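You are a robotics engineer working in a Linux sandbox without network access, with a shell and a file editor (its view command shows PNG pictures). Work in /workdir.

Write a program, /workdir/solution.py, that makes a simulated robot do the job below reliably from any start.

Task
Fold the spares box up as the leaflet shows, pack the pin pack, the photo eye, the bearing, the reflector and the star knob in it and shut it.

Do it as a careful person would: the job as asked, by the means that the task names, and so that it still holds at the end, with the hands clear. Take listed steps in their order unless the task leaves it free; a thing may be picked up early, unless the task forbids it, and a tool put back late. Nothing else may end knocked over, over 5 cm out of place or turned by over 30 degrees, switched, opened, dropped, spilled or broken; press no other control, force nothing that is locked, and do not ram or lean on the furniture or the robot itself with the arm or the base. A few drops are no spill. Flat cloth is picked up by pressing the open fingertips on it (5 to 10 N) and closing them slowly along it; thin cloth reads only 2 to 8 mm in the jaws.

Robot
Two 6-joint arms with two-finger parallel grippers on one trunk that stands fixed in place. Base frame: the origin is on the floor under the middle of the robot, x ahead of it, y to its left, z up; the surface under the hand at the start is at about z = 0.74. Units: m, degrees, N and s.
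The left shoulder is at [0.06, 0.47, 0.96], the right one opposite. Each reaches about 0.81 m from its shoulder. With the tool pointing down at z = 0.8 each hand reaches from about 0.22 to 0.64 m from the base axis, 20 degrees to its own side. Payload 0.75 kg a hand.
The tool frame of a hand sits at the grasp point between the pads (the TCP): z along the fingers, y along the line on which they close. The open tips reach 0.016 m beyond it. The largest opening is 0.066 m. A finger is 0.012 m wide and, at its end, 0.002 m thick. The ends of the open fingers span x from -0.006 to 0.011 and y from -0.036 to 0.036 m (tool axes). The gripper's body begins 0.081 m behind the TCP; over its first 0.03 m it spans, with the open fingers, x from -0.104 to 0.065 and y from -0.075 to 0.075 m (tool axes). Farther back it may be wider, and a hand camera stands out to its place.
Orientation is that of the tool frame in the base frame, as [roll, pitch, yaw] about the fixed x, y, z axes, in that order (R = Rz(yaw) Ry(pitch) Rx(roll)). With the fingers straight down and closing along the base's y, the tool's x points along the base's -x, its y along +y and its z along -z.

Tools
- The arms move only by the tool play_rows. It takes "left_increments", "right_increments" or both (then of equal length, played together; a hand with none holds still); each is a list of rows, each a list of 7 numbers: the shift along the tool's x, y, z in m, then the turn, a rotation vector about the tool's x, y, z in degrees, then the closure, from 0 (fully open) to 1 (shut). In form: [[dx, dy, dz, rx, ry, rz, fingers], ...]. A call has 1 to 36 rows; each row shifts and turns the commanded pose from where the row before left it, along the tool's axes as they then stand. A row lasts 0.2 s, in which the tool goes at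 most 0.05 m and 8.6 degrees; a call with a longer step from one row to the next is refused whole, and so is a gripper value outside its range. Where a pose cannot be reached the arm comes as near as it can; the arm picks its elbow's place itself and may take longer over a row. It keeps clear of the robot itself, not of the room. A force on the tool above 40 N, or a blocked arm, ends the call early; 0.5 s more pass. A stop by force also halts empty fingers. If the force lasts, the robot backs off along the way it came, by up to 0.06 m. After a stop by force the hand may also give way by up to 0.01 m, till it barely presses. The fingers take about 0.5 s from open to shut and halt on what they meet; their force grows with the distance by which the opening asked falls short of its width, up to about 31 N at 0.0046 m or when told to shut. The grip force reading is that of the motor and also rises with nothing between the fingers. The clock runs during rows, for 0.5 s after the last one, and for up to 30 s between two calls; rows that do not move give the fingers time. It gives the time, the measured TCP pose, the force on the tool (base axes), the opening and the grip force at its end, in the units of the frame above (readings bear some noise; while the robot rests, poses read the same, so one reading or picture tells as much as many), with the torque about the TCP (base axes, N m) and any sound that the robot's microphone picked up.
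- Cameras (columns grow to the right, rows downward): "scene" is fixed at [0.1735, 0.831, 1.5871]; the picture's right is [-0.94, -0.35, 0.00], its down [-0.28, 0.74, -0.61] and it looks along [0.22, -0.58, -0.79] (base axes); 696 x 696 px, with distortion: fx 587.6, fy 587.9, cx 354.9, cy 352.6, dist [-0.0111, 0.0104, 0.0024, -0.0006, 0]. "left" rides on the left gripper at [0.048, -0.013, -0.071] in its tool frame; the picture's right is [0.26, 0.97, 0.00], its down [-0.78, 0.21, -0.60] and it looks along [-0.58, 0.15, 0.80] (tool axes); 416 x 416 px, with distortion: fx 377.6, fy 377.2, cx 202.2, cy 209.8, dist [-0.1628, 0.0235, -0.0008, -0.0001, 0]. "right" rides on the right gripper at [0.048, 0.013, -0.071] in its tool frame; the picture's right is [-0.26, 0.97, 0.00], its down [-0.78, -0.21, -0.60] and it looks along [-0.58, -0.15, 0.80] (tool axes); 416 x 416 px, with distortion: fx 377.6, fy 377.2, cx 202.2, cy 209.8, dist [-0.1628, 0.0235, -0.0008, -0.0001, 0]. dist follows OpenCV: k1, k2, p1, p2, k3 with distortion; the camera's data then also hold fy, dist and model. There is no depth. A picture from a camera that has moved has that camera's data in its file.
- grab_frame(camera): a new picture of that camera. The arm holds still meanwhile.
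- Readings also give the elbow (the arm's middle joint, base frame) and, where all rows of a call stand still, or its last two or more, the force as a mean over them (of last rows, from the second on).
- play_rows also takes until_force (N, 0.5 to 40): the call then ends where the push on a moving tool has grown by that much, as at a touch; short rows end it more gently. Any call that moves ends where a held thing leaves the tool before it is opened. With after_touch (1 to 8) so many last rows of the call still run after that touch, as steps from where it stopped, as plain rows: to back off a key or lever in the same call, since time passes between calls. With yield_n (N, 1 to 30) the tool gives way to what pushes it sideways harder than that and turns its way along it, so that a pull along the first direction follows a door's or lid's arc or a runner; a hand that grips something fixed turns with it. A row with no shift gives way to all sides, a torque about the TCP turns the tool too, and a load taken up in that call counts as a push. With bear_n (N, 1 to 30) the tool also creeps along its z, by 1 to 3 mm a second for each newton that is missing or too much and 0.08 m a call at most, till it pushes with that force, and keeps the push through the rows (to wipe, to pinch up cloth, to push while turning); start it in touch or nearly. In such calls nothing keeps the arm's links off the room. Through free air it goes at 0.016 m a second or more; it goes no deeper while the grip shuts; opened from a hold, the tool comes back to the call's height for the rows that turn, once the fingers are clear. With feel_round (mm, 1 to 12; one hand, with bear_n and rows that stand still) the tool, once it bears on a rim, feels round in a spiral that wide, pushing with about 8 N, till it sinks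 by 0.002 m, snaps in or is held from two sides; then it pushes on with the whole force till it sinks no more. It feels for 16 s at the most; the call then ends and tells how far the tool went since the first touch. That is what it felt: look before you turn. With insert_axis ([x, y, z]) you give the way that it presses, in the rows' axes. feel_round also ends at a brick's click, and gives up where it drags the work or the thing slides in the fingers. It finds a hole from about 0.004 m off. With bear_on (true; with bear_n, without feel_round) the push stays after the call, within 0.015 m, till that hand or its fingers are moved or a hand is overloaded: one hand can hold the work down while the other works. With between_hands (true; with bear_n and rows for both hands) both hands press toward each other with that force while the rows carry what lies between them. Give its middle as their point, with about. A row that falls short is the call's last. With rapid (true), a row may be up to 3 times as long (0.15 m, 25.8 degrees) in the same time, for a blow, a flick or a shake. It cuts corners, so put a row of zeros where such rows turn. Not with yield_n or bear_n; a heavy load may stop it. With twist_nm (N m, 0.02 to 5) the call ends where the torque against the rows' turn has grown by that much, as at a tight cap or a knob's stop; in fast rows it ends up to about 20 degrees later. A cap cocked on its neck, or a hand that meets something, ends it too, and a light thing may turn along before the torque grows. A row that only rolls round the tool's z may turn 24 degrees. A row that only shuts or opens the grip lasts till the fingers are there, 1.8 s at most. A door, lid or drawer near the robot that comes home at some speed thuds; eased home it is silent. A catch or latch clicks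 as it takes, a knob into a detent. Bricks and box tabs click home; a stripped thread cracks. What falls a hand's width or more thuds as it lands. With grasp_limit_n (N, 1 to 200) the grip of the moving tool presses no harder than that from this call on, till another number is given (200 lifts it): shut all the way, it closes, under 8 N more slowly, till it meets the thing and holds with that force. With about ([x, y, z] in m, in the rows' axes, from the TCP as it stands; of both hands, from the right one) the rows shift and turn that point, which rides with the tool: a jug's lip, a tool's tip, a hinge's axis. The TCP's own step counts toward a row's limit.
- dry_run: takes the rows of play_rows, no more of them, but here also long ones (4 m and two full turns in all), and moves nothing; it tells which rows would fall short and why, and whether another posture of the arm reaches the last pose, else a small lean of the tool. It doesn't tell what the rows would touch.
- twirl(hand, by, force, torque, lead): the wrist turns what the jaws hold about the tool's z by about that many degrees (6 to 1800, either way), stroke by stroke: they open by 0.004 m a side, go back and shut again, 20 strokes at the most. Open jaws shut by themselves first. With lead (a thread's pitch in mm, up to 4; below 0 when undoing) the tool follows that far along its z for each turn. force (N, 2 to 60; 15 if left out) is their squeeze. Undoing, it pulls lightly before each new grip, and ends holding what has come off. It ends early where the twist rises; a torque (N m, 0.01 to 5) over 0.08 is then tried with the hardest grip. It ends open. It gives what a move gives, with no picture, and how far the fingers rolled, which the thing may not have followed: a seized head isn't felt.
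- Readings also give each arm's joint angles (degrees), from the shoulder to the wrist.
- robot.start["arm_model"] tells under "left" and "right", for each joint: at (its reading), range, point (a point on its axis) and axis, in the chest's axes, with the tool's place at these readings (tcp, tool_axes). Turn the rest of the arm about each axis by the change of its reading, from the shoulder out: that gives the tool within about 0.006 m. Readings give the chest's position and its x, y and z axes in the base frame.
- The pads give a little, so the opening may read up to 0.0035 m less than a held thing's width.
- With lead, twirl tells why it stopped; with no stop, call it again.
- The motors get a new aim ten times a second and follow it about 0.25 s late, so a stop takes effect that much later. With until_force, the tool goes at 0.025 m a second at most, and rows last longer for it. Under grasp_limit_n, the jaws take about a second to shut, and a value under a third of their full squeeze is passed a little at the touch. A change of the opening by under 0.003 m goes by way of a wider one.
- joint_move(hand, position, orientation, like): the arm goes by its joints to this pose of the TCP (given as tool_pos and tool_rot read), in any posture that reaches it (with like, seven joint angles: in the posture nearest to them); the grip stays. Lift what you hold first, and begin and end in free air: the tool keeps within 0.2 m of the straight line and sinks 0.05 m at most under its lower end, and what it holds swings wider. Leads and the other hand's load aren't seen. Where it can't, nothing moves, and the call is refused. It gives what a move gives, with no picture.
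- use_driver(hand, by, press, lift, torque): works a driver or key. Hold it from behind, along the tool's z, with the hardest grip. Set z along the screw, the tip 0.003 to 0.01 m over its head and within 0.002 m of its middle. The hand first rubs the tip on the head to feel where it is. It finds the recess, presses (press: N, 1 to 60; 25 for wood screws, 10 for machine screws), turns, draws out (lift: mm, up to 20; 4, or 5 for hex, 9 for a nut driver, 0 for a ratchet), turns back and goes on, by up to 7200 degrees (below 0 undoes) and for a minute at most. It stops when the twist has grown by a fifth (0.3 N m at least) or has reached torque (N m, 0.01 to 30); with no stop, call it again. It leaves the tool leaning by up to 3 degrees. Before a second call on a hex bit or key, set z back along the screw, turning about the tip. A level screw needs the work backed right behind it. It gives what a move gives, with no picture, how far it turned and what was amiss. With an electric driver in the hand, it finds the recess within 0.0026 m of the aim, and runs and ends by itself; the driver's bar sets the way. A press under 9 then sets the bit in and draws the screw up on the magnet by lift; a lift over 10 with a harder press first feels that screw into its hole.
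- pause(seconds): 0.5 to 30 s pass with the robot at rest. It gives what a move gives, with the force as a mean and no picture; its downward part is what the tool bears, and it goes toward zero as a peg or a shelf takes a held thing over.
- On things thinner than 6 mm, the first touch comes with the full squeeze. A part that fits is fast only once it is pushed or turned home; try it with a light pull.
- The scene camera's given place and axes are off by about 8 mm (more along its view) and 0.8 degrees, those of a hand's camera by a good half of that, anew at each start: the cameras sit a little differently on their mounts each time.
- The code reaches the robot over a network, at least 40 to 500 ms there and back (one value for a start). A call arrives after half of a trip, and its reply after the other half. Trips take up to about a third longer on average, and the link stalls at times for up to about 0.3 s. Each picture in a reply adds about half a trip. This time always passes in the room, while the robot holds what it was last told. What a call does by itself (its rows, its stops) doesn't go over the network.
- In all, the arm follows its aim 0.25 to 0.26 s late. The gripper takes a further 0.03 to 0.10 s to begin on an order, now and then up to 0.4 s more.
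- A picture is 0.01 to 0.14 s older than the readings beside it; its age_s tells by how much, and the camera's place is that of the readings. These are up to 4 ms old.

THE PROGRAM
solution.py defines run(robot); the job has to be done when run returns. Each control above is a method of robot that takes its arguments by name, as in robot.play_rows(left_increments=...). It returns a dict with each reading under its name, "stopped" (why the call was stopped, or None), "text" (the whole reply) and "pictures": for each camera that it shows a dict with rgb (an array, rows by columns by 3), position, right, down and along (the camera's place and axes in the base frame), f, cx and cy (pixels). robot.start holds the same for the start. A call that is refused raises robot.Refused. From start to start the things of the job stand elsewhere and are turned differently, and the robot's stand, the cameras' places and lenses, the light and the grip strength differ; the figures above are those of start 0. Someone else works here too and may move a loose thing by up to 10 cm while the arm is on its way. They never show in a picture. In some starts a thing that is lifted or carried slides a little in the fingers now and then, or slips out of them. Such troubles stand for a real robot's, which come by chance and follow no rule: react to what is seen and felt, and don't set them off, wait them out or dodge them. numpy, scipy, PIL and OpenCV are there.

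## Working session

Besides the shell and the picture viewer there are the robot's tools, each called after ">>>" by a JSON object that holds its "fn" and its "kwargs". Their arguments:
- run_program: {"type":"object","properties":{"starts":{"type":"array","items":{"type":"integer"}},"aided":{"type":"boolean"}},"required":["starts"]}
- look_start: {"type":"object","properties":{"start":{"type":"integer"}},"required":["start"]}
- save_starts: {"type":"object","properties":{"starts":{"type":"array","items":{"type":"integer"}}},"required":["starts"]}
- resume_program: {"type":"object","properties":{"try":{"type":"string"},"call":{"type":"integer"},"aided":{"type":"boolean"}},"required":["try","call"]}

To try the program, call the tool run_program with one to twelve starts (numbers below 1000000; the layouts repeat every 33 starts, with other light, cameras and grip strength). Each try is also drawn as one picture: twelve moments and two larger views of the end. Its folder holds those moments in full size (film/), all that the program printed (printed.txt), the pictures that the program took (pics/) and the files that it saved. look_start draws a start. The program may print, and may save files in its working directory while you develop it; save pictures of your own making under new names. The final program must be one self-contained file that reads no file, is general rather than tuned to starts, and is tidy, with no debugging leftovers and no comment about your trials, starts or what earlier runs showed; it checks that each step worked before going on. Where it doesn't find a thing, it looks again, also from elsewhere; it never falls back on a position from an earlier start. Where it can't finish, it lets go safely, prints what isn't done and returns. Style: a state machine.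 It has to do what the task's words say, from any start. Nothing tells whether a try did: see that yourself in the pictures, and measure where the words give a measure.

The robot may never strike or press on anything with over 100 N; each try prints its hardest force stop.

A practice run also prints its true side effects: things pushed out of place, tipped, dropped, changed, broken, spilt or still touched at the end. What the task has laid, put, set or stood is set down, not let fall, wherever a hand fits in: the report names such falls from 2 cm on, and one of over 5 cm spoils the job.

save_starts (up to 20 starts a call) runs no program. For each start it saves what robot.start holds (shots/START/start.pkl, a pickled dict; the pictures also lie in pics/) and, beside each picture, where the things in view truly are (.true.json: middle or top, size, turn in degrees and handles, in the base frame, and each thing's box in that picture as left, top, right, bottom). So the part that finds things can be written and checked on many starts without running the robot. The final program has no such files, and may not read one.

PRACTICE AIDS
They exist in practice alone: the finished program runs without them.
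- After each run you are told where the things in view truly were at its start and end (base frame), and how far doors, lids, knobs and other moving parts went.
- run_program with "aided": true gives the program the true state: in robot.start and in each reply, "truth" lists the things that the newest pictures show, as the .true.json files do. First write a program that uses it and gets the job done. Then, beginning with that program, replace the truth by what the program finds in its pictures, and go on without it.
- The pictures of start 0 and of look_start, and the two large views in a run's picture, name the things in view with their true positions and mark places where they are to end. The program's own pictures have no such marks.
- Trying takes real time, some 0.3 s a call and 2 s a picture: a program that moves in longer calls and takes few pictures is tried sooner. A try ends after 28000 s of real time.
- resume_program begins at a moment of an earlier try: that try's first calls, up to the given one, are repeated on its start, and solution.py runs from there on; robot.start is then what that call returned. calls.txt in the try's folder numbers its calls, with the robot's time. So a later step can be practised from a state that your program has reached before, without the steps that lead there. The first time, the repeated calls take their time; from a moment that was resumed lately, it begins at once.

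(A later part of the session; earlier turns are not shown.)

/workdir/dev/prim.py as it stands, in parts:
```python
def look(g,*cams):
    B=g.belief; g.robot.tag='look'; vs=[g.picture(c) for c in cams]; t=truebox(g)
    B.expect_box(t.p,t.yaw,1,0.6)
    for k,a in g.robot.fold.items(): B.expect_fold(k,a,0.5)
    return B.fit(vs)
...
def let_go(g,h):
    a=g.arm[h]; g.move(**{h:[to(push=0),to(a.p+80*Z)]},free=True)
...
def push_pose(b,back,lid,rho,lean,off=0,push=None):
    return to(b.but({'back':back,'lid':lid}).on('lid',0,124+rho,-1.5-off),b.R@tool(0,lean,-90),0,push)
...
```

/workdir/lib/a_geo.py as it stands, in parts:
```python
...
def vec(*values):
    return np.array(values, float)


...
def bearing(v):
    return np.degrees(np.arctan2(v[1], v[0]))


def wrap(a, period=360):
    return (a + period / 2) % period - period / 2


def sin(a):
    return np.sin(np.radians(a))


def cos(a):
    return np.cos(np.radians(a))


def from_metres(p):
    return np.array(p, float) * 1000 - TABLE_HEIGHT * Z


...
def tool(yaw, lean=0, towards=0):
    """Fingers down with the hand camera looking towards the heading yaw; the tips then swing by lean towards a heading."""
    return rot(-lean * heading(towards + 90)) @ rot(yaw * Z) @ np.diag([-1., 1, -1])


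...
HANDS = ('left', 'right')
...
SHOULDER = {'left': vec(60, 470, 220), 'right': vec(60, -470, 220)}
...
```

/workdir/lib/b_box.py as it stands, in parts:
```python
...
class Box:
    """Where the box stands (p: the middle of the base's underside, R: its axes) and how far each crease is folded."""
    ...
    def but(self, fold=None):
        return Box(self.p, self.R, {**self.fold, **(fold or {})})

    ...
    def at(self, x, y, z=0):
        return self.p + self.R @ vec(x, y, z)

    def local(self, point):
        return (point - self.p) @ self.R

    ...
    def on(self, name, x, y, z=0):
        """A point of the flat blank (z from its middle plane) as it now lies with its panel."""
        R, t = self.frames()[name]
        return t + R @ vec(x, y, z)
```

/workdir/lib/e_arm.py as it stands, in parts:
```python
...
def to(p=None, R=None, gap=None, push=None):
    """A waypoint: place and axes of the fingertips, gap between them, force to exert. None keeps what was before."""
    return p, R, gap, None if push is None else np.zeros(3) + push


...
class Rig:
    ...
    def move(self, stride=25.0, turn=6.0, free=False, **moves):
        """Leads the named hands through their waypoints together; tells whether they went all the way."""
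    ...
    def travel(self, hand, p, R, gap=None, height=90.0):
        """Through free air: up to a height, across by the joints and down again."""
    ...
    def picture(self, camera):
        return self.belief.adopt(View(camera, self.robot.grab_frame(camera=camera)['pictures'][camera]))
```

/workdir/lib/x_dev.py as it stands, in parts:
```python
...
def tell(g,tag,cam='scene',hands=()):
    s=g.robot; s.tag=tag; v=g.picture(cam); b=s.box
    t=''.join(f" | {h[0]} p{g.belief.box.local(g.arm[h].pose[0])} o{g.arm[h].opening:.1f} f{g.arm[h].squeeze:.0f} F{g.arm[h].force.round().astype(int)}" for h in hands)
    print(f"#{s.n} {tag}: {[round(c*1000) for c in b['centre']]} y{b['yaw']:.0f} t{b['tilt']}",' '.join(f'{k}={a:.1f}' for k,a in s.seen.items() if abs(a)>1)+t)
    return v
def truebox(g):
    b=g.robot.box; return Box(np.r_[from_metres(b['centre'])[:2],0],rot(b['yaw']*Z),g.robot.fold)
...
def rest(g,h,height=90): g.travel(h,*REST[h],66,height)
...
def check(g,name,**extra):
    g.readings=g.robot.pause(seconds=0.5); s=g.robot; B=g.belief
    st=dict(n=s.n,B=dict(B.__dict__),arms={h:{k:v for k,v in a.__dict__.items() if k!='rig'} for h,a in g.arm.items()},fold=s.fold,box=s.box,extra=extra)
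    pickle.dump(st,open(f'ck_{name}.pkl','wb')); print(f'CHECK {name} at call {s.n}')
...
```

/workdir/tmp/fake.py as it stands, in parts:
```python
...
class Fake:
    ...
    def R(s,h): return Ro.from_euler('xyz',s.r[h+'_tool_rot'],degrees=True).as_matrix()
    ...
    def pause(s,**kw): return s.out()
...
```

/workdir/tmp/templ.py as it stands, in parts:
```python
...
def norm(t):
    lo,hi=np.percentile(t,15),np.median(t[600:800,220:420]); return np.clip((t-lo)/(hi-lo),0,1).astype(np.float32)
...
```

>>> {"fn": "resume_program", "kwargs": {"try": "054_start31", "call": 599, "aided": true}}

```text
start 31: the program ran to its end; ended at 862 s after 42 calls; force stops 0; side effects: none; picture: runs/055_start31/film.png
truly, at the start (base frame, m): spares box middle [0.409, 0.27, 0.741], turned -12.0 degrees; pin pack middle [0.464, -0.107, 0.751], turned 67.0 degrees; spares box inside top [0.41, 0.272, 0.743], turned -12.0 degrees; photo eye middle [0.319, -0.023, 0.75], turned 149.0 degrees; bearing middle [0.56, -0.153, 0.748], turned -94.0 degrees; reflector middle [0.452, 0.03, 0.748], turned 21.0 degrees; star knob middle [0.312, 0.052, 0.752], turned 5.0 degrees; spares box left side middle [0.303, 0.294, 0.741], turned to 0.0 degrees (shut 90.0, open 0.0); spares box left front ear middle [0.281, 0.192, 0.741], turned to -0.0 degrees (shut 90.0, open 0.0); spares box front wall middle [0.387, 0.171, 0.741], turned to -0.0 degrees (shut 90.0, open 0.0); spares box wall top middle [0.382, 0.145, 0.741], turned to -0.0 degrees (shut 90.0, open 0.0); spares box inner wall middle [0.376, 0.12, 0.741], turned to 0.0 degrees (shut 90.0, open 0.0); spares box left back ear middle [0.325, 0.392, 0.741], turned to 0.0 degrees (shut 90.0, open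 0.0); spares box back wall middle [0.431, 0.369, 0.741], turned to -0.0 degrees (shut 90.0, open 0.0); spares box right side middle [0.516, 0.246, 0.741], turned to 0.0 degrees (shut 90.0, open 0.0); spares box right front ear middle [0.493, 0.145, 0.741], turned to -0.0 degrees (shut 90.0, open 0.0)
truly, at the end (base frame, m): spares box middle [0.366, 0.012, 0.741], turned 0.0 degrees; pin pack middle [0.449, -0.289, 0.751], turned 90.0 degrees; spares box inside top [0.366, 0.014, 0.743], turned 0.0 degrees; photo eye middle [0.281, -0.281, 0.75], turned 89.0 degrees; bearing middle [0.56, -0.153, 0.748], turned -94.0 degrees; reflector middle [0.542, -0.292, 0.748], turned 91.0 degrees; star knob middle [0.359, -0.295, 0.752], turned -149.0 degrees; spares box wall top middle [0.366, -0.064, 0.787], turned to 80.0 degrees (shut 90.0, open 0.0); spares box inner wall middle [0.366, -0.06, 0.766], turned to 99.0 degrees (shut 90.0, open 0.0); spares box front wall middle [0.366, -0.067, 0.764], turned to 89.5 degrees (shut 90.0, open 0.0); spares box right side middle [0.452, 0.012, 0.764], turned to 90.5 degrees (shut 90.0, open 0.0); spares box left side middle [0.28, 0.012, 0.764], turned to 91.2 degrees (shut 90.0, open 0.0); spares box right back ear middle [0.427, 0.087, 0.764], turned to 90.9 degrees (shut 90.0, open 0.0); spares box left back ear middle [0.305, 0.083, 0.763], turned to 101.5 degrees (shut 90.0, open 0.0); spares box back wall middle [0.366, 0.109, 0.755], turned to 38.1 degrees (shut 90.0, open 0.0); spares box lid middle [0.366, 0.178, 0.823], turned to 8.1 degrees (shut 90.0, open 0.0)
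truly, parts that move: spares box left side turns from 90 (shut) to 0 (open) degrees: 0 at the start, 0 to 91.2 on the way, 91.2 at the end; spares box left front ear turns from 90 (shut) to 0 (open) degrees: -0 at the start, -0 to 89.6 on the way, 89.6 at the end; spares box front wall turns from 90 (shut) to 0 (open) degrees: -0 at the start, -0 to 89.5 on the way, 89.5 at the end; spares box wall top turns from 90 (shut) to 0 (open) degrees: -0 at the start, -0 to 80 on the way, 80 at the end; spares box inner wall turns from 90 (shut) to 0 (open) degrees: 0 at the start, 0 to 99 on the way, 99 at the end; spares box left back ear turns from 90 (shut) to 0 (open) degrees: 0 at the start, -13.4 to 172 on the way, 101.5 at the end; spares box back wall turns from 90 (shut) to 0 (open) degrees: -0 at the start, -0 to 90.6 on the way, 38.1 at the end; spares box right side turns from 90 (shut) to 0 (open) degrees: 0 at the start, 0 to 90.6 on the way, 90.5 at the end
apart 25.029568233191547
#605 back ear+: [365, 13, 741] y0 t0 back ear+=172.0 inner=99.0 side+=90.6 top=79.9 front ear+=89.6 front ear-=89.6 side-=88.7 wing+=100.2 | l p[86.8 49.2 22.2] o5.2 f28 F[-13  16   8]
#607 released: [365, 13, 741] y-1 t0 inner=99.0 front=89.4 top=79.9 back ear+=92.6 side+=90.6 front ear+=89.6 front ear-=89.6 side-=88.7
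apart 25.27773225195858
#612 back ear-: [366, 12, 741] y-1 t0 back ear-=172.0 side-=91.2 inner=99.0 top=79.9 front ear+=89.6 front ear-=89.6 side+=90.6 back ear+=91.0 | l p[-81.4  45.   22.8] o6.0 f28 F[-5 16 10]
#615 released: [366, 11, 741] y0 t0 inner=99.0 front=89.5 top=79.9 back ear-=102.4 side-=91.2 front ear+=89.6 front ear-=89.6 side+=90.6 back ear+=91.0
CHECK ears at call 616
apart 52.160759853664324
#622 lid lifted: [366, 11, 741] y0 t0 wing-=90.0 inner=99.0 front=89.5 top=79.9 side+=90.6 side-=91.2 flap=99.8 lid=20.6 back ear+=90.9 | l p[-80.5 149.3 120. ] o2.0 f29 F[-3  6 -2]
#623 : [366, 11, 741] y0 t0 wing-=90.0 inner=99.0 top=79.9 side+=90.6 side-=91.2 flap=99.8 lid=20.6 back ear+=90.9 back ear-=101.5 back=38.2
#625 let go: [366, 11, 741] y0 t0 inner=99.0 front=89.5 top=80.0 side-=91.2 wing-=89.6 back ear+=90.9 back ear-=101.5 back=9.2 flap=99.8
CHECK lifted at call 626
#629 under: [365, 11, 741] y0 t0 flap=99.8 inner=99.0 top=80.0 lid=4.9 side-=91.2 wing+=100.1 back ear-=101.5 wing-=89.6 back=10.3 | l p[  3.4 255.3  15. ] o0.0 f22 F[-5  2  3]
#631 half: [365, 11, 741] y0 t0 flap=99.8 inner=99.0 lid=18.4 top=80.0 side-=91.2 wing-=89.6 wing+=100.1 back ear-=101.5 back=43.0 | l p[ -2.4 176.1 134.5] o0.0 f22 F[ 0  2 -6]
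#633 up: [365, 11, 741] y0 t0 flap=99.8 inner=99.0 lid=25.3 side-=91.2 back=90.6 wing+=100.1 wing-=89.6 | l p[ -0.7  28.5 154.8] o0.0 f22 F[-2  5  2]
#634 : [365, 11, 741] y0 t0 flap=99.8 inner=99.0 lid=25.4 side+=90.5 side-=91.2 back=90.6 wing+=100.1 wing-=89.6 back ear+=91.0
#636 back: [365, 11, 741] y0 t0 inner=99.0 side+=90.5 side-=91.2 flap=99.7 back ear+=91.0 back=38.6 lid=8.3 wing-=89.6 wing+=100.1
#640 end: [366, 12, 741] y0 t0 top=80.0 inner=99.0 front=89.5 side+=90.5 side-=91.2 back ear+=90.9 back ear-=101.5 back=38.1 lid=8.1
CHECK raised at call 641
```

```bash
cd /workdir; cat >> dev/prim.py <<'E'
def fence(g):
    b=g.belief.box; R=b.R@tool(0,40,90)
    g.travel('right',b.at(0,-100,80),R,0); g.move(right=[to(b.at(0,-95,36)),to(b.at(0,-82,36))],stride=10,free=True)
def shut_path(b,ts):
    return [push_pose(b,min(t*0.8,90),t-min(t*0.8,90),np.interp(t,[100,150],[125,110]),np.interp(t,[120,170],[45,25]),np.interp(t,[20,75],[18,0])) for t in ts]
E
cat > dev/e30.py <<'E'
def main(g):
    h='left'; look(g,'scene'); fence(g); b=g.belief.box
    w=shut_path(b,[25])[0]; g.travel(h,w[0]+50*Y,w[1],0)
    for ts in (np.linspace(25,115,10),np.linspace(120,160,6),[164,168],[172,176],[180]):
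        g.move(left=shut_path(b,ts),stride=12); tell(g,f'{ts[-1]}','scene',HANDS)
    g.move(left=[to(push=b.R@vec(0,-3,-8)),to(),to()]); tell(g,'pressed','scene',HANDS); tell(g,'','right'); check(g,'shut')
    g.move(left=[to(push=0),to(g.arm[h].p+30*Z)],stride=5); tell(g,'lifted 30','scene',HANDS)
    g.move(left=[to(g.arm[h].p+80*Z+50*Y)],stride=10); tell(g,'lifted','scene',HANDS)
E
./mk e30.py 055_start31/ck_raised; python tmp/fake.py 31 | cut -c1-150
```

```text
== start 31
#647 115.0: [366, 12, 741] y0 t0  | l p[  3.2  25.7 163. ] o0.0 f0 F[-1  1  0] | r p[  0.5 -75.2  40.3] o0.0 f0 F[0 0 0]
#649 160.0: [366, 12, 741] y0 t0  | l p[  1.7 -28.   92.3] o0.0 f0 F[-1  1  0] | r p[  0.5 -75.2  40.3] o0.0 f0 F[0 0 0]
#651 168: [366, 12, 741] y0 t0  | l p[  1.6 -32.6  77.7] o0.0 f0 F[-1  1  0] | r p[  0.5 -75.2  40.3] o0.0 f0 F[0 0 0]
#653 176: [366, 12, 741] y0 t0  | l p[  1.9 -36.2  63.1] o0.0 f0 F[-1  1  0] | r p[  0.5 -75.2  40.3] o0.0 f0 F[0 0 0]
#655 180: [366, 12, 741] y0 t0  | l p[  1.  -35.5  54. ] o0.0 f0 F[-1  1  0] | r p[  0.5 -75.2  40.3] o0.0 f0 F[0 0 0]
#657 pressed: [366, 12, 741] y0 t0  | l p[ -7.4 -31.5  42.6] o0.0 f0 F[-1  1  0] | r p[  0.5 -75.2  40.3] o0.0 f0 F[0 0 0]
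#658 : [366, 12, 741] y0 t0 
CHECK shut at call 659
#661 lifted 30: [366, 12, 741] y0 t0  | l p[  3.8 -37.8 100.4] o0.0 f0 F[-1  1  0] | r p[  1.1 -75.3  40.5] o0.0 f0 F[0 0 0]
#663 lifted: [366, 12, 741] y0 t0  | l p[  4.2  21.6 171.8] o0.0 f0 F[-1  1  0] | r p[  1.1 -75.3  40.5] o0.0 f0 F[0 0 0]
rows 120
```

>>> {"fn": "resume_program", "kwargs": {"try": "055_start31", "call": 641, "aided": true}}

```text
start 31: the program ran to its end; ended at 896 s after 22 calls; force stops 0; side effects: spares front is still touched; spares lid is still touched; picture: runs/056_start31/film.png
truly, at the start (base frame, m): spares box middle [0.409, 0.27, 0.741], turned -12.0 degrees; pin pack middle [0.464, -0.107, 0.751], turned 67.0 degrees; spares box inside top [0.41, 0.272, 0.743], turned -12.0 degrees; photo eye middle [0.319, -0.023, 0.75], turned 149.0 degrees; bearing middle [0.56, -0.153, 0.748], turned -94.0 degrees; reflector middle [0.452, 0.03, 0.748], turned 21.0 degrees; star knob middle [0.312, 0.052, 0.752], turned 5.0 degrees; spares box left side middle [0.303, 0.294, 0.741], turned to 0.0 degrees (shut 90.0, open 0.0); spares box left front ear middle [0.281, 0.192, 0.741], turned to -0.0 degrees (shut 90.0, open 0.0); spares box front wall middle [0.387, 0.171, 0.741], turned to -0.0 degrees (shut 90.0, open 0.0); spares box wall top middle [0.382, 0.145, 0.741], turned to -0.0 degrees (shut 90.0, open 0.0); spares box inner wall middle [0.376, 0.12, 0.741], turned to 0.0 degrees (shut 90.0, open 0.0); spares box left back ear middle [0.325, 0.392, 0.741], turned to 0.0 degrees (shut 90.0, open 0.0); spares box back wall middle [0.431, 0.369, 0.741], turned to -0.0 degrees (shut 90.0, open 0.0); spares box right side middle [0.516, 0.246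, 0.741], turned to 0.0 degrees (shut 90.0, open 0.0); spares box right front ear middle [0.493, 0.145, 0.741], turned to -0.0 degrees (shut 90.0, open 0.0)
truly, at the end (base frame, m): spares box middle [0.362, 0.015, 0.741], turned 0.0 degrees; pin pack middle [0.449, -0.289, 0.751], turned 90.0 degrees; spares box inside top [0.362, 0.016, 0.743], turned 0.0 degrees; photo eye middle [0.281, -0.281, 0.75], turned 89.0 degrees; bearing middle [0.56, -0.153, 0.748], turned -94.0 degrees; reflector middle [0.542, -0.292, 0.748], turned 91.0 degrees; star knob middle [0.359, -0.295, 0.752], turned -149.0 degrees; spares box wall top middle [0.362, -0.061, 0.787], turned to 80.0 degrees (shut 90.0, open 0.0); spares box front wall middle [0.362, -0.065, 0.764], turned to 89.5 degrees (shut 90.0, open 0.0); spares box inner wall middle [0.362, -0.057, 0.766], turned to 99.0 degrees (shut 90.0, open 0.0); spares box lid middle [0.362, 0.068, 0.843], turned to 59.6 degrees (shut 90.0, open 0.0); spares box right lid wing middle [0.441, 0.053, 0.835], turned to 100.1 degrees (shut 90.0, open 0.0); spares box left lid wing middle [0.28, 0.053, 0.835], turned to 89.6 degrees (shut 90.0, open 0.0); spares box right side middle [0.448, 0.015, 0.764], turned to 90.5 degrees (shut 90.0, open 0.0); spares box left side middle [0.276, 0.015, 0.764], turned to 91.1 degrees (shut 90.0, open 0.0); spares box back wall middle [0.362, 0.103, 0.762], turned to 66.3 degrees (shut 90.0, open 0.0)
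truly, parts that move: spares box left side turns from 90 (shut) to 0 (open) degrees: 0 at the start, 0 to 91.2 on the way, 91.1 at the end; spares box left front ear turns from 90 (shut) to 0 (open) degrees: -0 at the start, -0 to 89.6 on the way, 89.6 at the end; spares box front wall turns from 90 (shut) to 0 (open) degrees: -0 at the start, -0 to 89.5 on the way, 89.5 at the end; spares box wall top turns from 90 (shut) to 0 (open) degrees: -0 at the start, -0 to 80 on the way, 80 at the end; spares box inner wall turns from 90 (shut) to 0 (open) degrees: 0 at the start, 0 to 99 on the way, 99 at the end; spares box left back ear turns from 90 (shut) to 0 (open) degrees: 0 at the start, -13.4 to 172 on the way, 101.5 at the end; spares box back wall turns from 90 (shut) to 0 (open) degrees: -0 at the start, -0 to 90.6 on the way, 66.3 at the end; spares box right side turns from 90 (shut) to 0 (open) degrees: 0 at the start, 0 to 90.6 on the way, 90.5 at the end
#647 115.0: [366, 16, 745] y0 t3 inner=99.0 lid=23.0 wing+=100.1 wing-=89.6 side+=90.5 side-=91.1 back=90.6 | l p[  1.7  31.6 155.3] o0.0 f21 F[-6  7  1] | r p[  1.8 -79.2  35.2] o0.0 f21 F[-3 -4  2]
#649 160.0: [366, 14, 741] y0 t0 inner=99.0 lid=68.7 wing-=89.6 side-=91.1 side+=90.5 back=90.6 | l p[  1.6 -22.9  86.2] o0.0 f21 F[-6  9  2] | r p[  1.9 -79.1  35.1] o0.0 f21 F[-3 -3  2]
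#651 168: [366, 14, 741] y0 t0 inner=99.0 lid=76.5 wing-=89.6 side-=91.1 side+=90.5 back=90.6 | l p[  1.6 -27.8  71.9] o0.0 f21 F[-7  9  1] | r p[  1.9 -79.   35.1] o0.0 f21 F[-2 -3  1]
#653 176: [366, 14, 741] y0 t0 front=89.5 inner=99.0 lid=84.5 wing-=89.6 side-=91.1 side+=90.5 back=90.6 | l p[  1.2 -30.1  56.6] o0.0 f21 F[-6 10  3] | r p[  1.9 -78.9  35.1] o0.0 f21 F[-2 -3  2]
#655 180: [366, 14, 741] y0 t0 front=89.5 inner=99.0 lid=87.5 wing-=89.6 side-=91.1 side+=90.5 back=90.6 | l p[  2.  -32.3  50.7] o0.0 f21 F[0 3 3] | r p[  1.9 -78.8  35.1] o0.0 f21 F[-3 -2  1]
#657 pressed: [361, 16, 741] y0 t0 top=80.0 front=89.5 inner=99.0 lid=92.2 wing-=89.6 side-=91.1 side+=90.5 back=90.6 | l p[ -4.  -30.4  41.6] o0.0 f21 F[-1  3  4] | r p[  1.9 -78.7  35. ] o0.0 f21 F[-2 -2  1]
#658 : [361, 16, 741] y0 t0 top=80.0 front=89.5 inner=99.0 lid=92.2 wing-=89.6 side-=91.1 side+=90.5 back=90.6
CHECK shut at call 659
#661 lifted 30: [361, 16, 741] y0 t0 top=80.0 front=89.5 inner=99.0 lid=79.0 wing-=89.6 side-=91.1 side+=90.5 back=86.7 | l p[ -3.  -32.2  76.2] o0.0 f21 F[ 0  1 -5] | r p[  2.2 -78.6  34.9] o0.0 f21 F[-2 -2  2]
#663 lifted: [362, 15, 741] y0 t0 top=80.0 front=89.5 inner=99.0 lid=59.6 wing+=100.1 wing-=89.6 side+=90.5 side-=91.1 back=66.3 | l p[  1.2  19.8 155.3] o0.0 f20 F[  7 -10  -1] | r p[  2.2 -78.5  34.9] o0.0 f21 F[-2 -3  2]
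```

```bash
cd /workdir; cat > dev/e31.py <<'E'
def main(g):
    h='left'; b=g.belief.box
    for n in (1,3,8):
        for k in range(n): g.readings=g.robot.pause(seconds=30)
        g.move(left=[to(push=0)]+shut_path(b,np.linspace(175,60,12)),stride=15); tell(g,f'after {n}','scene')
        g.readings=g.robot.pause(seconds=20); tell(g,f'  20 s later','scene')
        if n==8: break
        g.move(left=shut_path(b,np.linspace(60,180,16)),stride=12); g.move(left=[to(push=b.R@vec(0,-1,-4)),to(),to()]); tell(g,'pressed','scene')
E
./mk e31.py 056_start31/ck_shut
```

```text
(no output)
```

>>> {"fn": "resume_program", "kwargs": {"try": "056_start31", "call": 659, "aided": true}}

```text
start 31: the program ran to its end; ended at 1350 s after 31 calls; force stops 4, the hardest at 40 N; side effects: spares front is still touched; spares lid is still touched; picture: runs/057_start31/film.png
truly, at the start (base frame, m): spares box middle [0.409, 0.27, 0.741], turned -12.0 degrees; pin pack middle [0.464, -0.107, 0.751], turned 67.0 degrees; spares box inside top [0.41, 0.272, 0.743], turned -12.0 degrees; photo eye middle [0.319, -0.023, 0.75], turned 149.0 degrees; bearing middle [0.56, -0.153, 0.748], turned -94.0 degrees; reflector middle [0.452, 0.03, 0.748], turned 21.0 degrees; star knob middle [0.312, 0.052, 0.752], turned 5.0 degrees; spares box left side middle [0.303, 0.294, 0.741], turned to 0.0 degrees (shut 90.0, open 0.0); spares box left front ear middle [0.281, 0.192, 0.741], turned to -0.0 degrees (shut 90.0, open 0.0); spares box front wall middle [0.387, 0.171, 0.741], turned to -0.0 degrees (shut 90.0, open 0.0); spares box wall top middle [0.382, 0.145, 0.741], turned to -0.0 degrees (shut 90.0, open 0.0); spares box inner wall middle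 [0.376, 0.12, 0.741], turned to 0.0 degrees (shut 90.0, open 0.0); spares box left back ear middle [0.325, 0.392, 0.741], turned to 0.0 degrees (shut 90.0, open 0.0); spares box back wall middle [0.431, 0.369, 0.741], turned to -0.0 degrees (shut 90.0, open 0.0); spares box right side middle [0.516, 0.246, 0.741], turned to 0.0 degrees (shut 90.0, open 0.0); spares box right front ear middle [0.493, 0.145, 0.741], turned to -0.0 degrees (shut 90.0, open 0.0)
truly, at the end (base frame, m): spares box middle [0.418, -0.029, 0.741], turned -5.0 degrees; spares box inside top [0.418, -0.027, 0.743], turned -5.0 degrees; photo eye middle [0.281, -0.281, 0.75], turned 89.0 degrees; bearing middle [0.56, -0.153, 0.748], turned -94.0 degrees; star knob middle [0.359, -0.295, 0.752], turned -149.0 degrees; spares box wall top middle [0.41, -0.105, 0.787], turned to 80.3 degrees (shut 90.0, open 0.0); spares box front wall middle [0.41, -0.108, 0.764], turned to 89.5 degrees (shut 90.0, open 0.0); spares box inner wall middle [0.411, -0.101, 0.765], turned to 98.6 degrees (shut 90.0, open 0.0); spares box lid middle [0.423, 0.024, 0.842], turned to 61.9 degrees (shut 90.0, open 0.0); spares box left lid wing middle [0.338, 0.017, 0.834], turned to 83.7 degrees (shut 90.0, open 0.0); spares box left side middle [0.331, -0.021, 0.764], turned to 88.7 degrees (shut 90.0, open 0.0); spares box right side middle [0.503, -0.037, 0.764], turned to 91.7 degrees (shut 90.0, open 0.0); spares box left back ear middle [0.36, 0.042, 0.764], turned to 114.7 degrees (shut 90.0, open 0.0); spares box back wall middle [0.426, 0.059, 0.762], turned to 65.2 degrees (shut 90.0, open 0.0); spares box right back ear middle [0.485, 0.038, 0.763], turned to 97.0 degrees (shut 90.0, open 0.0); leaflet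 middle [0.739, 0.167, 0.873], turned -104.0 degrees
truly, parts that move: spares box left side turns from 90 (shut) to 0 (open) degrees: 0 at the start, 0 to 91.2 on the way, 88.7 at the end; spares box left front ear turns from 90 (shut) to 0 (open) degrees: -0 at the start, -0 to -0 on the way, -0 at the end; spares box front wall turns from 90 (shut) to 0 (open) degrees: -0 at the start, -0 to 90.2 on the way, 89.5 at the end; spares box wall top turns from 90 (shut) to 0 (open) degrees: -0 at the start, -0 to 80.3 on the way, 80.3 at the end; spares box inner wall turns from 90 (shut) to 0 (open) degrees: 0 at the start, 0 to 99 on the way, 98.6 at the end; spares box left back ear turns from 90 (shut) to 0 (open) degrees: 0 at the start, 0 to 117.6 on the way, 114.7 at the end; spares box back wall turns from 90 (shut) to 0 (open) degrees: -0 at the start, -0 to 70 on the way, 65.2 at the end; spares box right side turns from 90 (shut) to 0 (open) degrees: 0 at the start, 0 to 91.7 on the way, 91.7 at the end
#662 after 1: [362, 15, 741] y0 t0 top=80.0 front=89.5 inner=99.0 lid=57.1 side+=90.5 side-=91.1 wing+=100.1 wing-=89.6 back=53.1 back ear+=88.5 back ear-=90.7
#664   20 s later: [362, 15, 741] y0 t0 top=80.0 front=89.5 inner=98.9 lid=57.1 side+=90.4 side-=91.1 wing+=100.1 wing-=89.6 back=53.1 back ear+=88.5 back ear-=90.7
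  MSG#665 stopped in row 25 (left hand): the force on the tool passed its limit at 40 N (the readings are from after the stop); the commanded pose is now the measured one
#667 pressed: [382, 6, 753] y-5 t8 top=80.1 front=89.5 inner=98.9 lid=62.4 wing+=101.5 wing-=86.1 side+=91.1 side-=89.8 back=64.0 back ear+=98.0 back ear-=105.8
  MSG#671 stopped in row 9 (left hand): the force on the tool passed its limit at 40 N (the readings are from after the stop); the commanded pose is now the measured one
#672 after 3: [386, 0, 759] y-6 t13 top=80.2 front=90.1 inner=98.8 lid=61.2 wing+=104.3 wing-=85.1 side+=91.7 side-=89.5 back=67.8 back ear-=115.9 back ear+=103.3
#674   20 s later: [387, 1, 757] y-6 t11 top=80.2 front=89.5 inner=98.8 lid=59.7 wing+=100.3 wing-=85.0 side+=91.7 side-=89.4 back=70.0 back ear-=117.6 back ear+=91.2
  MSG#676 stopped in row 9 (left hand): the force on the tool passed its limit at 40 N (the readings are from after the stop); the commanded pose is now the measured one
#678 pressed: [407, -20, 743] y-5 t1 top=80.2 front=89.5 inner=98.7 lid=64.5 wing-=83.6 wing+=100.9 side-=88.6 side+=91.7 back ear-=116.4 back=60.1
  MSG#687 stopped in row 9 (left hand): the force on the tool passed its limit at 40 N (the readings are from after the stop); the commanded pose is now the measured one
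#688 after 8: [418, -30, 741] y-6 t0 top=80.3 front=89.5 inner=98.6 lid=62.4 wing-=83.7 wing+=101.8 side-=88.7 side+=91.7 back ear-=114.3 back=64.7 back ear+=98.9
#690   20 s later: [418, -29, 741] y-5 t0 top=80.3 front=89.5 inner=98.6 lid=61.9 wing-=83.7 wing+=101.8 side-=88.7 side+=91.7 back ear-=114.7 back=65.2 back ear+=97.0
```

```bash
cd /workdir; for d in runs/0[3-5]*; do echo "$d $(stat -c %y $d/solution.py | cut -c12-19) $(stat -c %y $d/film.png | cut -c12-19) $(ls -lt --time-style=full-iso $d/pics 2>/dev/null| tail -1 | cut -c40-70) $(tail -1 $d/calls.txt)"; done
```

```text
runs/030_start24 20:30:19 00:00:00 -01 00:00:00.000000000 +0000 16 145 176.6 s grab_frame
runs/031_start24 20:38:22 00:00:00 -01 00:00:00.000000000 +0000 02 33 36.8 s dry_run
runs/032_start24 20:46:22 00:00:00 -01 00:00:00.000000000 +0000 38 348 450.4 s grab_frame
runs/033_start22 21:03:50 00:00:00 -01 00:00:00.000000000 +0000 00 1 0.2 s grab_frame
runs/033_start31 21:03:49 00:00:00 -01 00:00:00.000000000 +0000 00 1 0.1 s grab_frame
runs/033_start5 21:03:48 00:00:00 -01 00:00:00.000000000 +0000 00 1 0.1 s grab_frame
runs/034_start31 21:06:14 00:00:00 -01 00:00:00.000000000 +0000 10 82 154.4 s grab_frame
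runs/034_start5 21:06:10 00:00:00 -01 00:00:00.000000000 +0000 10 82 160.0 s grab_frame
runs/035_start31 21:15:11 00:00:00 -01 00:00:00.000000000 +0000 11 94 159.2 s grab_frame
runs/035_start5 21:15:07 00:00:00 -01 00:00:00.000000000 +0000 11 94 164.4 s grab_frame
runs/036_start31 21:22:55 00:00:00 -01 00:00:00.000000000 +0000 08 98 113.2 s play_rows
runs/036_start5 21:22:50 00:00:00 -01 00:00:00.000000000 +0000 09 98 118.4 s play_rows
runs/037_start31 21:28:00 00:00:00 -01 00:00:00.000000000 +0000 13 117 154.4 s grab_frame
runs/037_start5 21:27:57 00:00:00 -01 00:00:00.000000000 +0000 13 118 164.0 s grab_frame
runs/038_start31 21:35:30 00:00:00 -01 00:00:00.000000000 +0000 37 344 278.5 s grab_frame
runs/038_start5 21:35:26 00:00:00 -01 00:00:00.000000000 +0000 37 347 296.5 s grab_frame
runs/039_start31 21:52:36 00:00:00 -01 00:00:00.000000000 +0000 24 219 236.2 s grab_frame
runs/039_start5 21:52:34 00:00:00 -01 00:00:00.000000000 +0000 23 207 234.7 s grab_frame
runs/040_start31 22:03:54 00:00:00 -01 00:00:00.000000000 +0000 31 283 444.4 s pause
runs/040_start5 22:03:53 00:00:00 -01 00:00:00.000000000 +0000 45 423 598.7 s pause
runs/041_start31 22:29:31 00:00:00 -01 00:00:00.000000000 +0000 51 479 572.3 s pause
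runs/042_start31 23:39:53 00:00:00 -01 00:00:00.000000000 +0000 37 338 457.2 s play_rows
runs/043_start31 23:41:28 00:00:00 -01 00:00:00.000000000 +0000 55 508 622.8 s pause
runs/044_start31 23:48:34 00:00:00 -01 00:00:00.000000000 +0000 55 506 626.4 s pause
runs/045_start31 00:03:20 00:00:00 -01 00:00:00.000000000 +0000 64 598 775.0 s pause
runs/046_start31 00:12:09 00:00:00 -01 00:00:00.000000000 +0000 64 590 752.2 s grab_frame
runs/047_start31 00:33:58 00:00:00 -01 00:00:00.000000000 +0000 65 595 759.0 s pause
runs/048_start31 00:37:44 00:00:00 -01 00:00:00.000000000 +0000 54 494 598.0 s grab_frame
runs/049_start31 00:41:04 00:00:00 -01 00:00:00.000000000 +0000 62 575 748.5 s pause
runs/050_start31 00:49:09 00:00:00 -01 00:00:00.000000000 +0000 62 575 745.4 s pause
runs/051_start31 01:07:43 00:00:00 -01 00:00:00.000000000 +0000 64 589 765.0 s pause
runs/052_start31 01:15:04 00:00:00 -01 00:00:00.000000000 +0000 65 594 771.2 s pause
runs/053_start31 01:23:18 00:00:00 -01 00:00:00.000000000 +0000 72 663 893.1 s grab_frame
runs/054_start31 01:54:47 00:00:00 -01 00:00:00.000000000 +0000 72 672 931.9 s play_rows
runs/055_start31 02:05:40 00:00:00 -01 00:00:00.000000000 +0000 70 641 862.2 s pause
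runs/056_start31 02:10:10 00:00:00 -01 00:00:00.000000000 +0000 72 663 895.7 s grab_frame
runs/057_start31 02:15:51 00:00:00 -01 00:00:00.000000000 +0000 76 690 1349.8 s grab_frame
```

```bash
cd /workdir; grep -l -i "drag\|slide" dev/*.py; cat >> dev/prim.py <<'E'
PLACES={'pin pack':(-53,0),'reflector':(-3,33),'bearing':(47,30),'photo eye':(-6,-30),'star knob':(48,-28)}
def pack(g,h,name):
    t=g.robot.parts[name]; p=from_metres(t['centre']); p[2]=5; a=g.arm[h]; b=g.belief.box; x,y=PLACES[name]
    az=bearing(p-SHOULDER[h]); yaw=az+wrap(t['yaw']-az,180) if name not in('bearing','star knob') else az
    R=tool(yaw,15,yaw); g.travel(h,p+50*Z,R,66); g.move(**{h:[to(p)]},stride=12); g.move(**{h:[to(gap=0),to(),to()]},grasp_limit_n=15)
    dest=b.at(x,y,8); R2=b.R@tool(90,15,90)
    w=a.opening; g.travel(h,dest+55*Z,R2,None,70); g.move(**{h:[to(dest+8*Z)]},stride=10,free=True); g.move(**{h:[to(dest)]},stride=3); g.move(**{h:[to(gap=w+8),to(),to(),to(dest+70*Z)]},stride=15,free=True)
    g.picture(h); t=g.robot.parts[name]; print(name,f'{w:.0f}',truebox(g).local(from_metres(t['centre'])),t['yaw'])
def lift_lid(g,top=55):
    h='left'; a=g.arm[h]; f=g.robot.fold['flap']
    def pose(th,r=22):
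        b=g.belief.box
        return b.but({'back':0.65*th,'lid':0.35*th,'flap':f}).on('flap',0,272.5+r),b.R@tool(0,90-th-f,-90)
    g.travel(h,*pose(0,70),30); look(g,h)
    g.move(left=[to(*pose(0))],stride=10,free=True); g.move(left=[to(gap=0),to(),to()],grasp_limit_n=200)
    g.move(left=[to(*pose(t)) for t in np.linspace(0,top,10)],stride=15); tell(g,'lid lifted',h,[h])
    g.move(left=[to(*pose(t)) for t in np.linspace(top,top*0.4,4)]+[to(gap=30),to(),to(),to(*pose(top*0.4,70))],stride=15,free=True); tell(g,'let go',h)
def pair(b,tip,lean,gap,which,push=None):
    """tool pointing towards +y by lean; tip (local y,z) is the +y finger (which=1) or the -y finger (-1)"""
    return to(b.at(0,tip[0]-which*gap/2*cos(lean),tip[1]-which*gap/2*sin(lean)),b.R@tool(0,lean,90),gap,push)
FLAT=Box(np.zeros(3),np.eye(3))
def on_lid(back,lid,s,off=0): return FLAT.but({'back':back,'lid':lid}).on('lid',0,124+s,-1.5-off)[1:]
E
cat > dev/e32.py <<'E'
def main(g):
    h='left'; look(g,'scene'); b=g.belief.box; R=b.R@tool(0)
    g.travel(h,b.at(0,250,60),R,0); g.move(left=[to(b.at(0,250,25))]+[to(b.at(0,272.5+28*cos(f)-5*sin(f),3+28*sin(f))) for f in range(100,-1,-10)]+[to(),to(),to(b.at(0,330,30)),to(b.at(0,330,70))],stride=8,free=True); tell(g,'opened',h)
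    lift_lid(g); check(g,'lifted')
    R=b.R@tool(0,50,-90); g.travel(h,b.at(0,310,50),R,0); g.move(left=[to(b.at(0,300,10)),to(b.at(0,250,12))],stride=12,free=True); tell(g,'under',h,[h])
    ws=[pair(b,on_lid(0.85*t,0.15*t,np.interp(t,[30,90],[120,50]),np.interp(t,[20,65],[22,0])),-50,0,1) for t in np.linspace(20,107,12)]
    g.move(left=ws,stride=15); tell(g,'up','scene',[h]); g.readings=g.robot.pause(seconds=5)
    g.move(left=ws[:1:-1]+[to(ws[2][0]+60*Y)],stride=25,free=True); tell(g,'back',h); rest(g,'left'); let_go(g,'right'); look(g,'right'); check(g,'raised')
    g.travel('right',vec(400,-250,130),tool(0),66); g.picture('right'); g.picture('scene')
    for n in PLACES: pack(g,'right',n)
    rest(g,'right'); tell(g,'packed'); check(g,'packed')
E
./mk e32.py 055_start31/ck_ears; sed -i 's/f.truth=\[t for t in f.truth if not t\[.name.\].startswith(.spares box.)\]/f.truth=[t for t in f.truth if not t["name"].startswith("spares box")]/' tmp/fake.py; python tmp/fake.py 31 2>&1| cut -c1-150 | tail -22
```

```text
dev/e1.py
== start 31
#620 opened: [366, 11, 741] y0 t0 
#626 lid lifted: [366, 11, 741] y0 t0  | l p[ -2.  175.4 161.9] o0.0 f0 F[-1  1  0]
#628 let go: [366, 11, 741] y0 t0 
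CHECK lifted at call 629
#632 under: [366, 11, 741] y0 t0  | l p[  0.6 244.5  18.2] o0.0 f0 F[-1  1  0]
#634 up: [366, 11, 741] y0 t0  | l p[-4.8 62.5 91.7] o0.0 f0 F[-1  1  0]
#637 back: [366, 11, 741] y0 t0 
CHECK raised at call 641
pin pack 0 [  98. -118.   11.] 67.0
reflector 0 [86. 19.  8.] 21.0
bearing 0 [ 194. -164.    8.] -94.0
photo eye 0 [-47. -34.  10.] 149.0
star knob 0 [-54.  41.  12.] 5.0
#686 packed: [366, 11, 741] y0 t0 
CHECK packed at call 687
rows 482
```

>>> {"fn": "resume_program", "kwargs": {"try": "055_start31", "call": 616, "aided": true}}

```text
start 31: the program ran to its end; ended at 976 s after 71 calls; force stops 0; side effects: none; picture: runs/058_start31/film.png
truly, at the start (base frame, m): spares box middle [0.409, 0.27, 0.741], turned -12.0 degrees; pin pack middle [0.464, -0.107, 0.751], turned 67.0 degrees; spares box inside top [0.41, 0.272, 0.743], turned -12.0 degrees; photo eye middle [0.319, -0.023, 0.75], turned 149.0 degrees; bearing middle [0.56, -0.153, 0.748], turned -94.0 degrees; reflector middle [0.452, 0.03, 0.748], turned 21.0 degrees; star knob middle [0.312, 0.052, 0.752], turned 5.0 degrees; spares box left side middle [0.303, 0.294, 0.741], turned to 0.0 degrees (shut 90.0, open 0.0); spares box left front ear middle [0.281, 0.192, 0.741], turned to -0.0 degrees (shut 90.0, open 0.0); spares box front wall middle [0.387, 0.171, 0.741], turned to -0.0 degrees (shut 90.0, open 0.0); spares box wall top middle [0.382, 0.145, 0.741], turned to -0.0 degrees (shut 90.0, open 0.0); spares box inner wall middle [0.376, 0.12, 0.741], turned to 0.0 degrees (shut 90.0, open 0.0); spares box left back ear middle [0.325, 0.392, 0.741], turned to 0.0 degrees (shut 90.0, open 0.0); spares box back wall middle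 [0.431, 0.369, 0.741], turned to -0.0 degrees (shut 90.0, open 0.0); spares box right side middle [0.516, 0.246, 0.741], turned to 0.0 degrees (shut 90.0, open 0.0); spares box right front ear middle [0.493, 0.145, 0.741], turned to -0.0 degrees (shut 90.0, open 0.0)
truly, at the end (base frame, m): spares box middle [0.375, 0.009, 0.741], turned -1.0 degrees; pin pack middle [0.322, 0.013, 0.754], turned 86.0 degrees; photo eye middle [0.363, -0.016, 0.753], turned 91.0 degrees; star knob middle [0.415, -0.014, 0.755], turned -88.0 degrees; spares box wall top middle [0.374, -0.067, 0.787], turned to 80.0 degrees (shut 90.0, open 0.0); spares box front wall middle [0.374, -0.071, 0.764], turned to 89.5 degrees (shut 90.0, open 0.0); spares box inner wall middle [0.374, -0.064, 0.766], turned to 99.0 degrees (shut 90.0, open 0.0); spares box right front ear middle [0.433, -0.068, 0.765], turned to 89.6 degrees (shut 90.0, open 0.0); spares box left side middle [0.289, 0.01, 0.764], turned to 91.0 degrees (shut 90.0, open 0.0); spares box right side middle [0.462, 0.008, 0.764], turned to 88.6 degrees (shut 90.0, open 0.0)
truly, parts that move: spares box left side turns from 90 (shut) to 0 (open) degrees: 0 at the start, 0 to 91.2 on the way, 91 at the end; spares box left front ear turns from 90 (shut) to 0 (open) degrees: -0 at the start, -0 to 89.6 on the way, 89.6 at the end; spares box front wall turns from 90 (shut) to 0 (open) degrees: -0 at the start, -0 to 89.5 on the way, 89.5 at the end; spares box wall top turns from 90 (shut) to 0 (open) degrees: -0 at the start, -0 to 80 on the way, 80 at the end; spares box inner wall turns from 90 (shut) to 0 (open) degrees: 0 at the start, 0 to 99 on the way, 99 at the end; spares box left back ear turns from 90 (shut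) to 0 (open) degrees: 0 at the start, -13.4 to 172 on the way, 101.4 at the end; spares box back wall turns from 90 (shut) to 0 (open) degrees: -0 at the start, -0 to 90.9 on the way, 40 at the end; spares box right side turns from 90 (shut) to 0 (open) degrees: 0 at the start, 0 to 90.6 on the way, 88.6 at the end
#620 opened: [366, 11, 741] y0 t0 inner=99.0 top=79.9 front ear+=89.6 side+=90.6 flap=36.3 side-=91.2 back ear+=91.0 back ear-=101.5
#626 lid lifted: [365, 11, 741] y0 t0 flap=38.1 inner=99.0 top=80.0 front ear+=89.6 side+=90.6 side-=91.2 lid=12.6 back ear+=90.9 back ear-=101.5 | l p[ -0.2 202.2 169.4] o2.0 f28 F[-6  6 -2]
#628 let go: [365, 11, 741] y0 t0 inner=99.0 top=80.0 front ear+=89.6 side+=90.5 flap=39.6 side-=91.2 back ear+=90.9 back ear-=101.5 back=12.9
CHECK lifted at call 629
#632 under: [365, 11, 741] y0 t0 flap=43.7 inner=99.0 top=80.0 front ear+=89.6 side+=90.5 side-=91.2 wing+=100.1 back ear+=90.9 | l p[  0.1 248.1  12.2] o0.0 f22 F[-3  1 -2]
#634 up: [365, 11, 741] y0 t0 lid=13.2 inner=99.0 back=90.6 side+=90.5 wing-=98.7 side-=91.2 flap=43.8 | l p[ 0.9 68.7 93.2] o0.0 f22 F[-5  8  3]
#637 back: [365, 11, 741] y0 t0 inner=99.0 side+=90.5 side-=91.2 flap=43.8 back=42.9 lid=2.0 wing-=98.7
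CHECK raised at call 641
pin pack 28 [-46.1   3.4  14. ] 90.0
reflector 35 [ 5.8 33.2 11. ] 90.0
bearing 39 [40.8 36.4 11. ] -38.0
photo eye 29 [ -9.1 -25.3  13. ] 90.0
star knob 38 [ 40.4 -22.3  15. ] -88.0
#686 packed: [375, 9, 741] y-1 t0 top=80.0 front=89.5 inner=99.0 front ear+=89.6 side-=91.0 side+=88.6
CHECK packed at call 687
```

```bash
cd /workdir; stat -c %y runs/058_start31/solution.py; grep -n -i -B2 -A8 "drag\|slide" dev/e1.py | head -40
```

```text
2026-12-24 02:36:39.831631095 +0000
14-    g.grab('left','pressed'); g.tell('pressed')
15-    g.go(left=[(B(0,20,5),R),(None,),(None,)]); g.say('eased',['left'])
16:    g.go(left=[(B(0,70,5),R),(None,),(None,)],step=0.01); g.say('drag',['left']); g.tell('dragged'); g.grab('left','dragged')
17-    g.go(left=[(B(0,70,5),tool_rot(-30)),(None,),(None,)],turn=4); g.say('turn',['left']); g.tell('turned'); g.grab('left','turned')
18-    g.go(left=[(B(0,70,60),),(None,),(None,)]); g.say('up',['left'])
19-    g.go(left=[(B(0,70,-20),)],until_force=5); print(g.last['text']); g.cmd['left']=g.pose('left')
20-    g.go(left=[(None,),(None,)]); g.say('after',['left'])
21-    g.go(left=[(g.cmd['left'][0]+[0,0,0.05],),(None,),(None,)]); g.say('up',['left'])
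```

```bash
cd /workdir; grep -h "drag\|turn\|pressed\|eased" runs/001*/printed.txt | cut -c1-220 | head -8; cat >> dev/prim.py <<'E'
def span(b,front,rear,push=None):
    """both fingertips given as local (y,z)"""
    d=np.subtract(rear,front); m=np.add(rear,front)/2
    return to(b.at(0,*m),b.R@tool(0,bearing(d),90),np.linalg.norm(d),None if push is None else b.R@vec(0,*push))
def on_flap(lid,f,q,off=0): return FLAT.but({'back':90,'lid':lid,'flap':f}).on('flap',0,272.5+q,-1.5-off)[1:]
def lean_lid(g):
    h='left'; b=g.belief.box
    def w(t):
        back=min(0.87*t,90); return pair(b,on_lid(back,t-back,np.interp(t,[40,95],[120,40]),np.interp(t,[20,65],[22,0])),-50,np.interp(t,[80,110],[0,48]),-1,np.interp(t,[60,105,140],[0,6,4])*-b.R[:,1])
    g.travel(h,w(35)[0]+50*Y,w(35)[1],0); g.move(left=[w(t) for t in np.linspace(35,142,16)],stride=15); tell(g,'leaning','scene',HANDS)
def tuck(g):
    h='right'; b=g.belief.box; f=g.robot.fold['flap']
    def w(lid,f,push=None,off=0,q=26):
        B=on_flap(lid,f,q,off); A=on_lid(90,lid,min(138,112+B[0]*-1-62),off)
        return span(b,B,A,push)
    g.move(right=[to(b.at(0,-125,45)),to(b.at(0,-125,150)),w(g.robot.fold['lid'],f,off=14)],stride=20,free=True); tell(g,'over','right',HANDS)
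    g.move(right=[w(l,f,(0,-2)) for l in (56,62,68)],stride=8); tell(g,'68','right',HANDS)
    fs=np.linspace(f,108,8)
    g.move(right=[w(68,a,(9*(a-f)/(108-f),-2)) for a in fs],left=[to(push=-b.R[:,1]*(4+8*(a-f)/(108-f))) for a in fs],stride=5); tell(g,'folded','right',HANDS); tell(g,'','scene'); check(g,'folded')
    g.move(right=[w(73,108),span(b,(-64.5,55),on_lid(90,77.5,112),(9,-2)),span(b,(-67,55),on_lid(90,80,112),(8,-3))],stride=4); tell(g,'80','right',HANDS)
    g.move(right=[span(b,(-78,56),on_lid(90,84,112),(0,-4)),span(b,(-90,52),on_lid(90,91,112),(0,-6)),to(),to()],left=[to(push=-b.R[:,1]*3)],stride=4); tell(g,'91','right',HANDS); tell(g,'','scene'); check(g,'shut')
    g.readings=g.robot.pause(seconds=10)
    g.move(right=[to(push=0),to(g.arm[h].p+70*Z)],stride=10,free=True); tell(g,'right off','scene',HANDS)
    g.move(left=[to(push=0),to(g.arm['left'].p+50*Y+50*Z)],stride=10,free=True); tell(g,'left off','scene')
    g.readings=g.robot.pause(seconds=20); tell(g,'later','scene'); tell(g,'','right')
E
cat > dev/e33.py <<'E'
def main(g):
    look(g,'scene'); fence(g); lean_lid(g); check(g,'leaning'); tuck(g)
E
./mk e33.py 058_start31/ck_packed; python tmp/fake.py 31 2>&1| cut -c1-150 | tail -22
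```

```text
== start 31
#693 leaning: [375, 9, 741] y-1 t0  | l p[-0.6 53.6 64.3] o48.0 f0 F[-1  1  0] | r p[  4.6 -78.4  40.3] o0.0 f0 F[0 0 0]
CHECK leaning at call 694
Traceback (most recent call last):
  File "/workdir/tmp/fake.py", line 39, in <module>
    print('== start',n); G['run'](f); print('rows',f.rows)
                         ~~~~~~~~^^^
  File "solution.py", line 814, in run
    try: main(g)
         ~~~~^^^
  File "solution.py", line 1085, in main
    look(g,'scene'); fence(g); lean_lid(g); check(g,'leaning'); tuck(g)
                                                                ~~~~^^^
  File "solution.py", line 1074, in tuck
    g.move(right=[to(b.at(0,-125,45)),to(b.at(0,-125,150)),w(g.robot.fold['lid'],f,off=14)],stride=20,free=True); tell(g,'over','right',HANDS)
    ~~~~~~^^^^^^^^^^^^^^^^^^^^^^^^^^^^^^^^^^^^^^^^^^^^^^^^^^^^^^^^^^^^^^^^^^^^^^^^^^^^^^^^^^^^^^^^^^^^^^^^^^^^^^
  File "solution.py", line 655, in move
    self.arm[hand].solve(*step[:2])
    ~~~~~~~~~~~~~~~~~~~~^^^^^^^^^^^
  File "solution.py", line 598, in solve
    raise Trouble(f'the {self.hand} hand cannot reach {p.round()}')
Trouble: the right hand cannot reach [375. -18. 139.]grep: runs/001*/printed.txt: No such file or directory
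```

```bash
cd /workdir; sed -i "s/w(g.robot.fold\['lid'\],f,off=14)/w(52,f,off=14)/" dev/prim.py; ./mk e33.py 058_start31/ck_packed; python tmp/fake.py 31 2>&1| cut -c1-150 | tail -22; ls runs | head -5
```

```text
== start 31
#693 leaning: [375, 9, 741] y-1 t0  | l p[-0.6 53.6 64.3] o48.0 f0 F[-1  1  0] | r p[  4.6 -78.4  40.3] o0.0 f0 F[0 0 0]
CHECK leaning at call 694
Traceback (most recent call last):
  File "/workdir/tmp/fake.py", line 39, in <module>
    print('== start',n); G['run'](f); print('rows',f.rows)
                         ~~~~~~~~^^^
  File "solution.py", line 814, in run
    try: main(g)
         ~~~~^^^
  File "solution.py", line 1085, in main
    look(g,'scene'); fence(g); lean_lid(g); check(g,'leaning'); tuck(g)
                                                                ~~~~^^^
  File "solution.py", line 1074, in tuck
    g.move(right=[to(b.at(0,-125,45)),to(b.at(0,-125,150)),w(52,f,off=14)],stride=20,free=True); tell(g,'over','right',HANDS)
    ~~~~~~^^^^^^^^^^^^^^^^^^^^^^^^^^^^^^^^^^^^^^^^^^^^^^^^^^^^^^^^^^^^^^^^^^^^^^^^^^^^^^^^^^^^^
  File "solution.py", line 655, in move
    self.arm[hand].solve(*step[:2])
    ~~~~~~~~~~~~~~~~~~~~^^^^^^^^^^^
  File "solution.py", line 598, in solve
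    raise Trouble(f'the {self.hand} hand cannot reach {p.round()}')
Trouble: the right hand cannot reach [374. -25. 140.]
002_start1
004_start12
005_start12
006_start23
007_start19
```

```bash
cd /workdir; sed -i "s/return to(b.at(0,\*m),b.R@tool(0,bearing(d),90),/return to(b.at(0,*m),b.R@tool(0,bearing(d),90)@rot(-15*Y),/" dev/prim.py; ./mk e33.py 058_start31/ck_packed; python tmp/fake.py 31 2>&1| cut -c1-150 | tail -22
```

```text
== start 31
#693 leaning: [375, 9, 741] y-1 t0  | l p[-0.6 53.6 64.3] o48.0 f0 F[-1  1  0] | r p[  4.6 -78.4  40.3] o0.0 f0 F[0 0 0]
CHECK leaning at call 694
#696 over: [375, 9, 741] y-1 t0  | l p[-0.6 53.6 64.3] o48.0 f0 F[-1  1  0] | r p[ -2.9 -34.4 140.6] o66.0 f0 F[0 0 0]
#698 68: [375, 9, 741] y-1 t0  | l p[-0.6 53.6 64.3] o48.0 f0 F[-1  1  0] | r p[  2.2 -67.9  99.4] o39.5 f0 F[0 0 0]
#700 folded: [375, 9, 741] y-1 t0  | l p[-10.4  39.5  74.2] o48.0 f0 F[-1  1  0] | r p[-10.7 -25.1  93. ] o39.5 f0 F[0 0 0]
#701 : [375, 9, 741] y-1 t0 
CHECK folded at call 702
#704 80: [375, 9, 741] y-1 t0  | l p[-10.4  39.5  74.2] o48.0 f0 F[-1  1  0] | r p[ -9.6 -34.1  67.6] o39.5 f0 F[0 0 0]
#706 91: [375, 9, 741] y-1 t0  | l p[ 0.7 55.3 63. ] o48.0 f0 F[-1  1  0] | r p[ -2.4 -67.3  40.2] o57.3 f0 F[0 0 0]
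#707 : [375, 9, 741] y-1 t0 
CHECK shut at call 708
#711 right off: [375, 9, 741] y-1 t0  | l p[ 0.7 55.3 63. ] o48.0 f0 F[-1  1  0] | r p[  1.  -58.1 132.9] o57.3 f0 F[0 0 0]
#713 left off: [375, 9, 741] y-1 t0 
#715 later: [375, 9, 741] y-1 t0 
#716 : [375, 9, 741] y-1 t0 
rows 162
```

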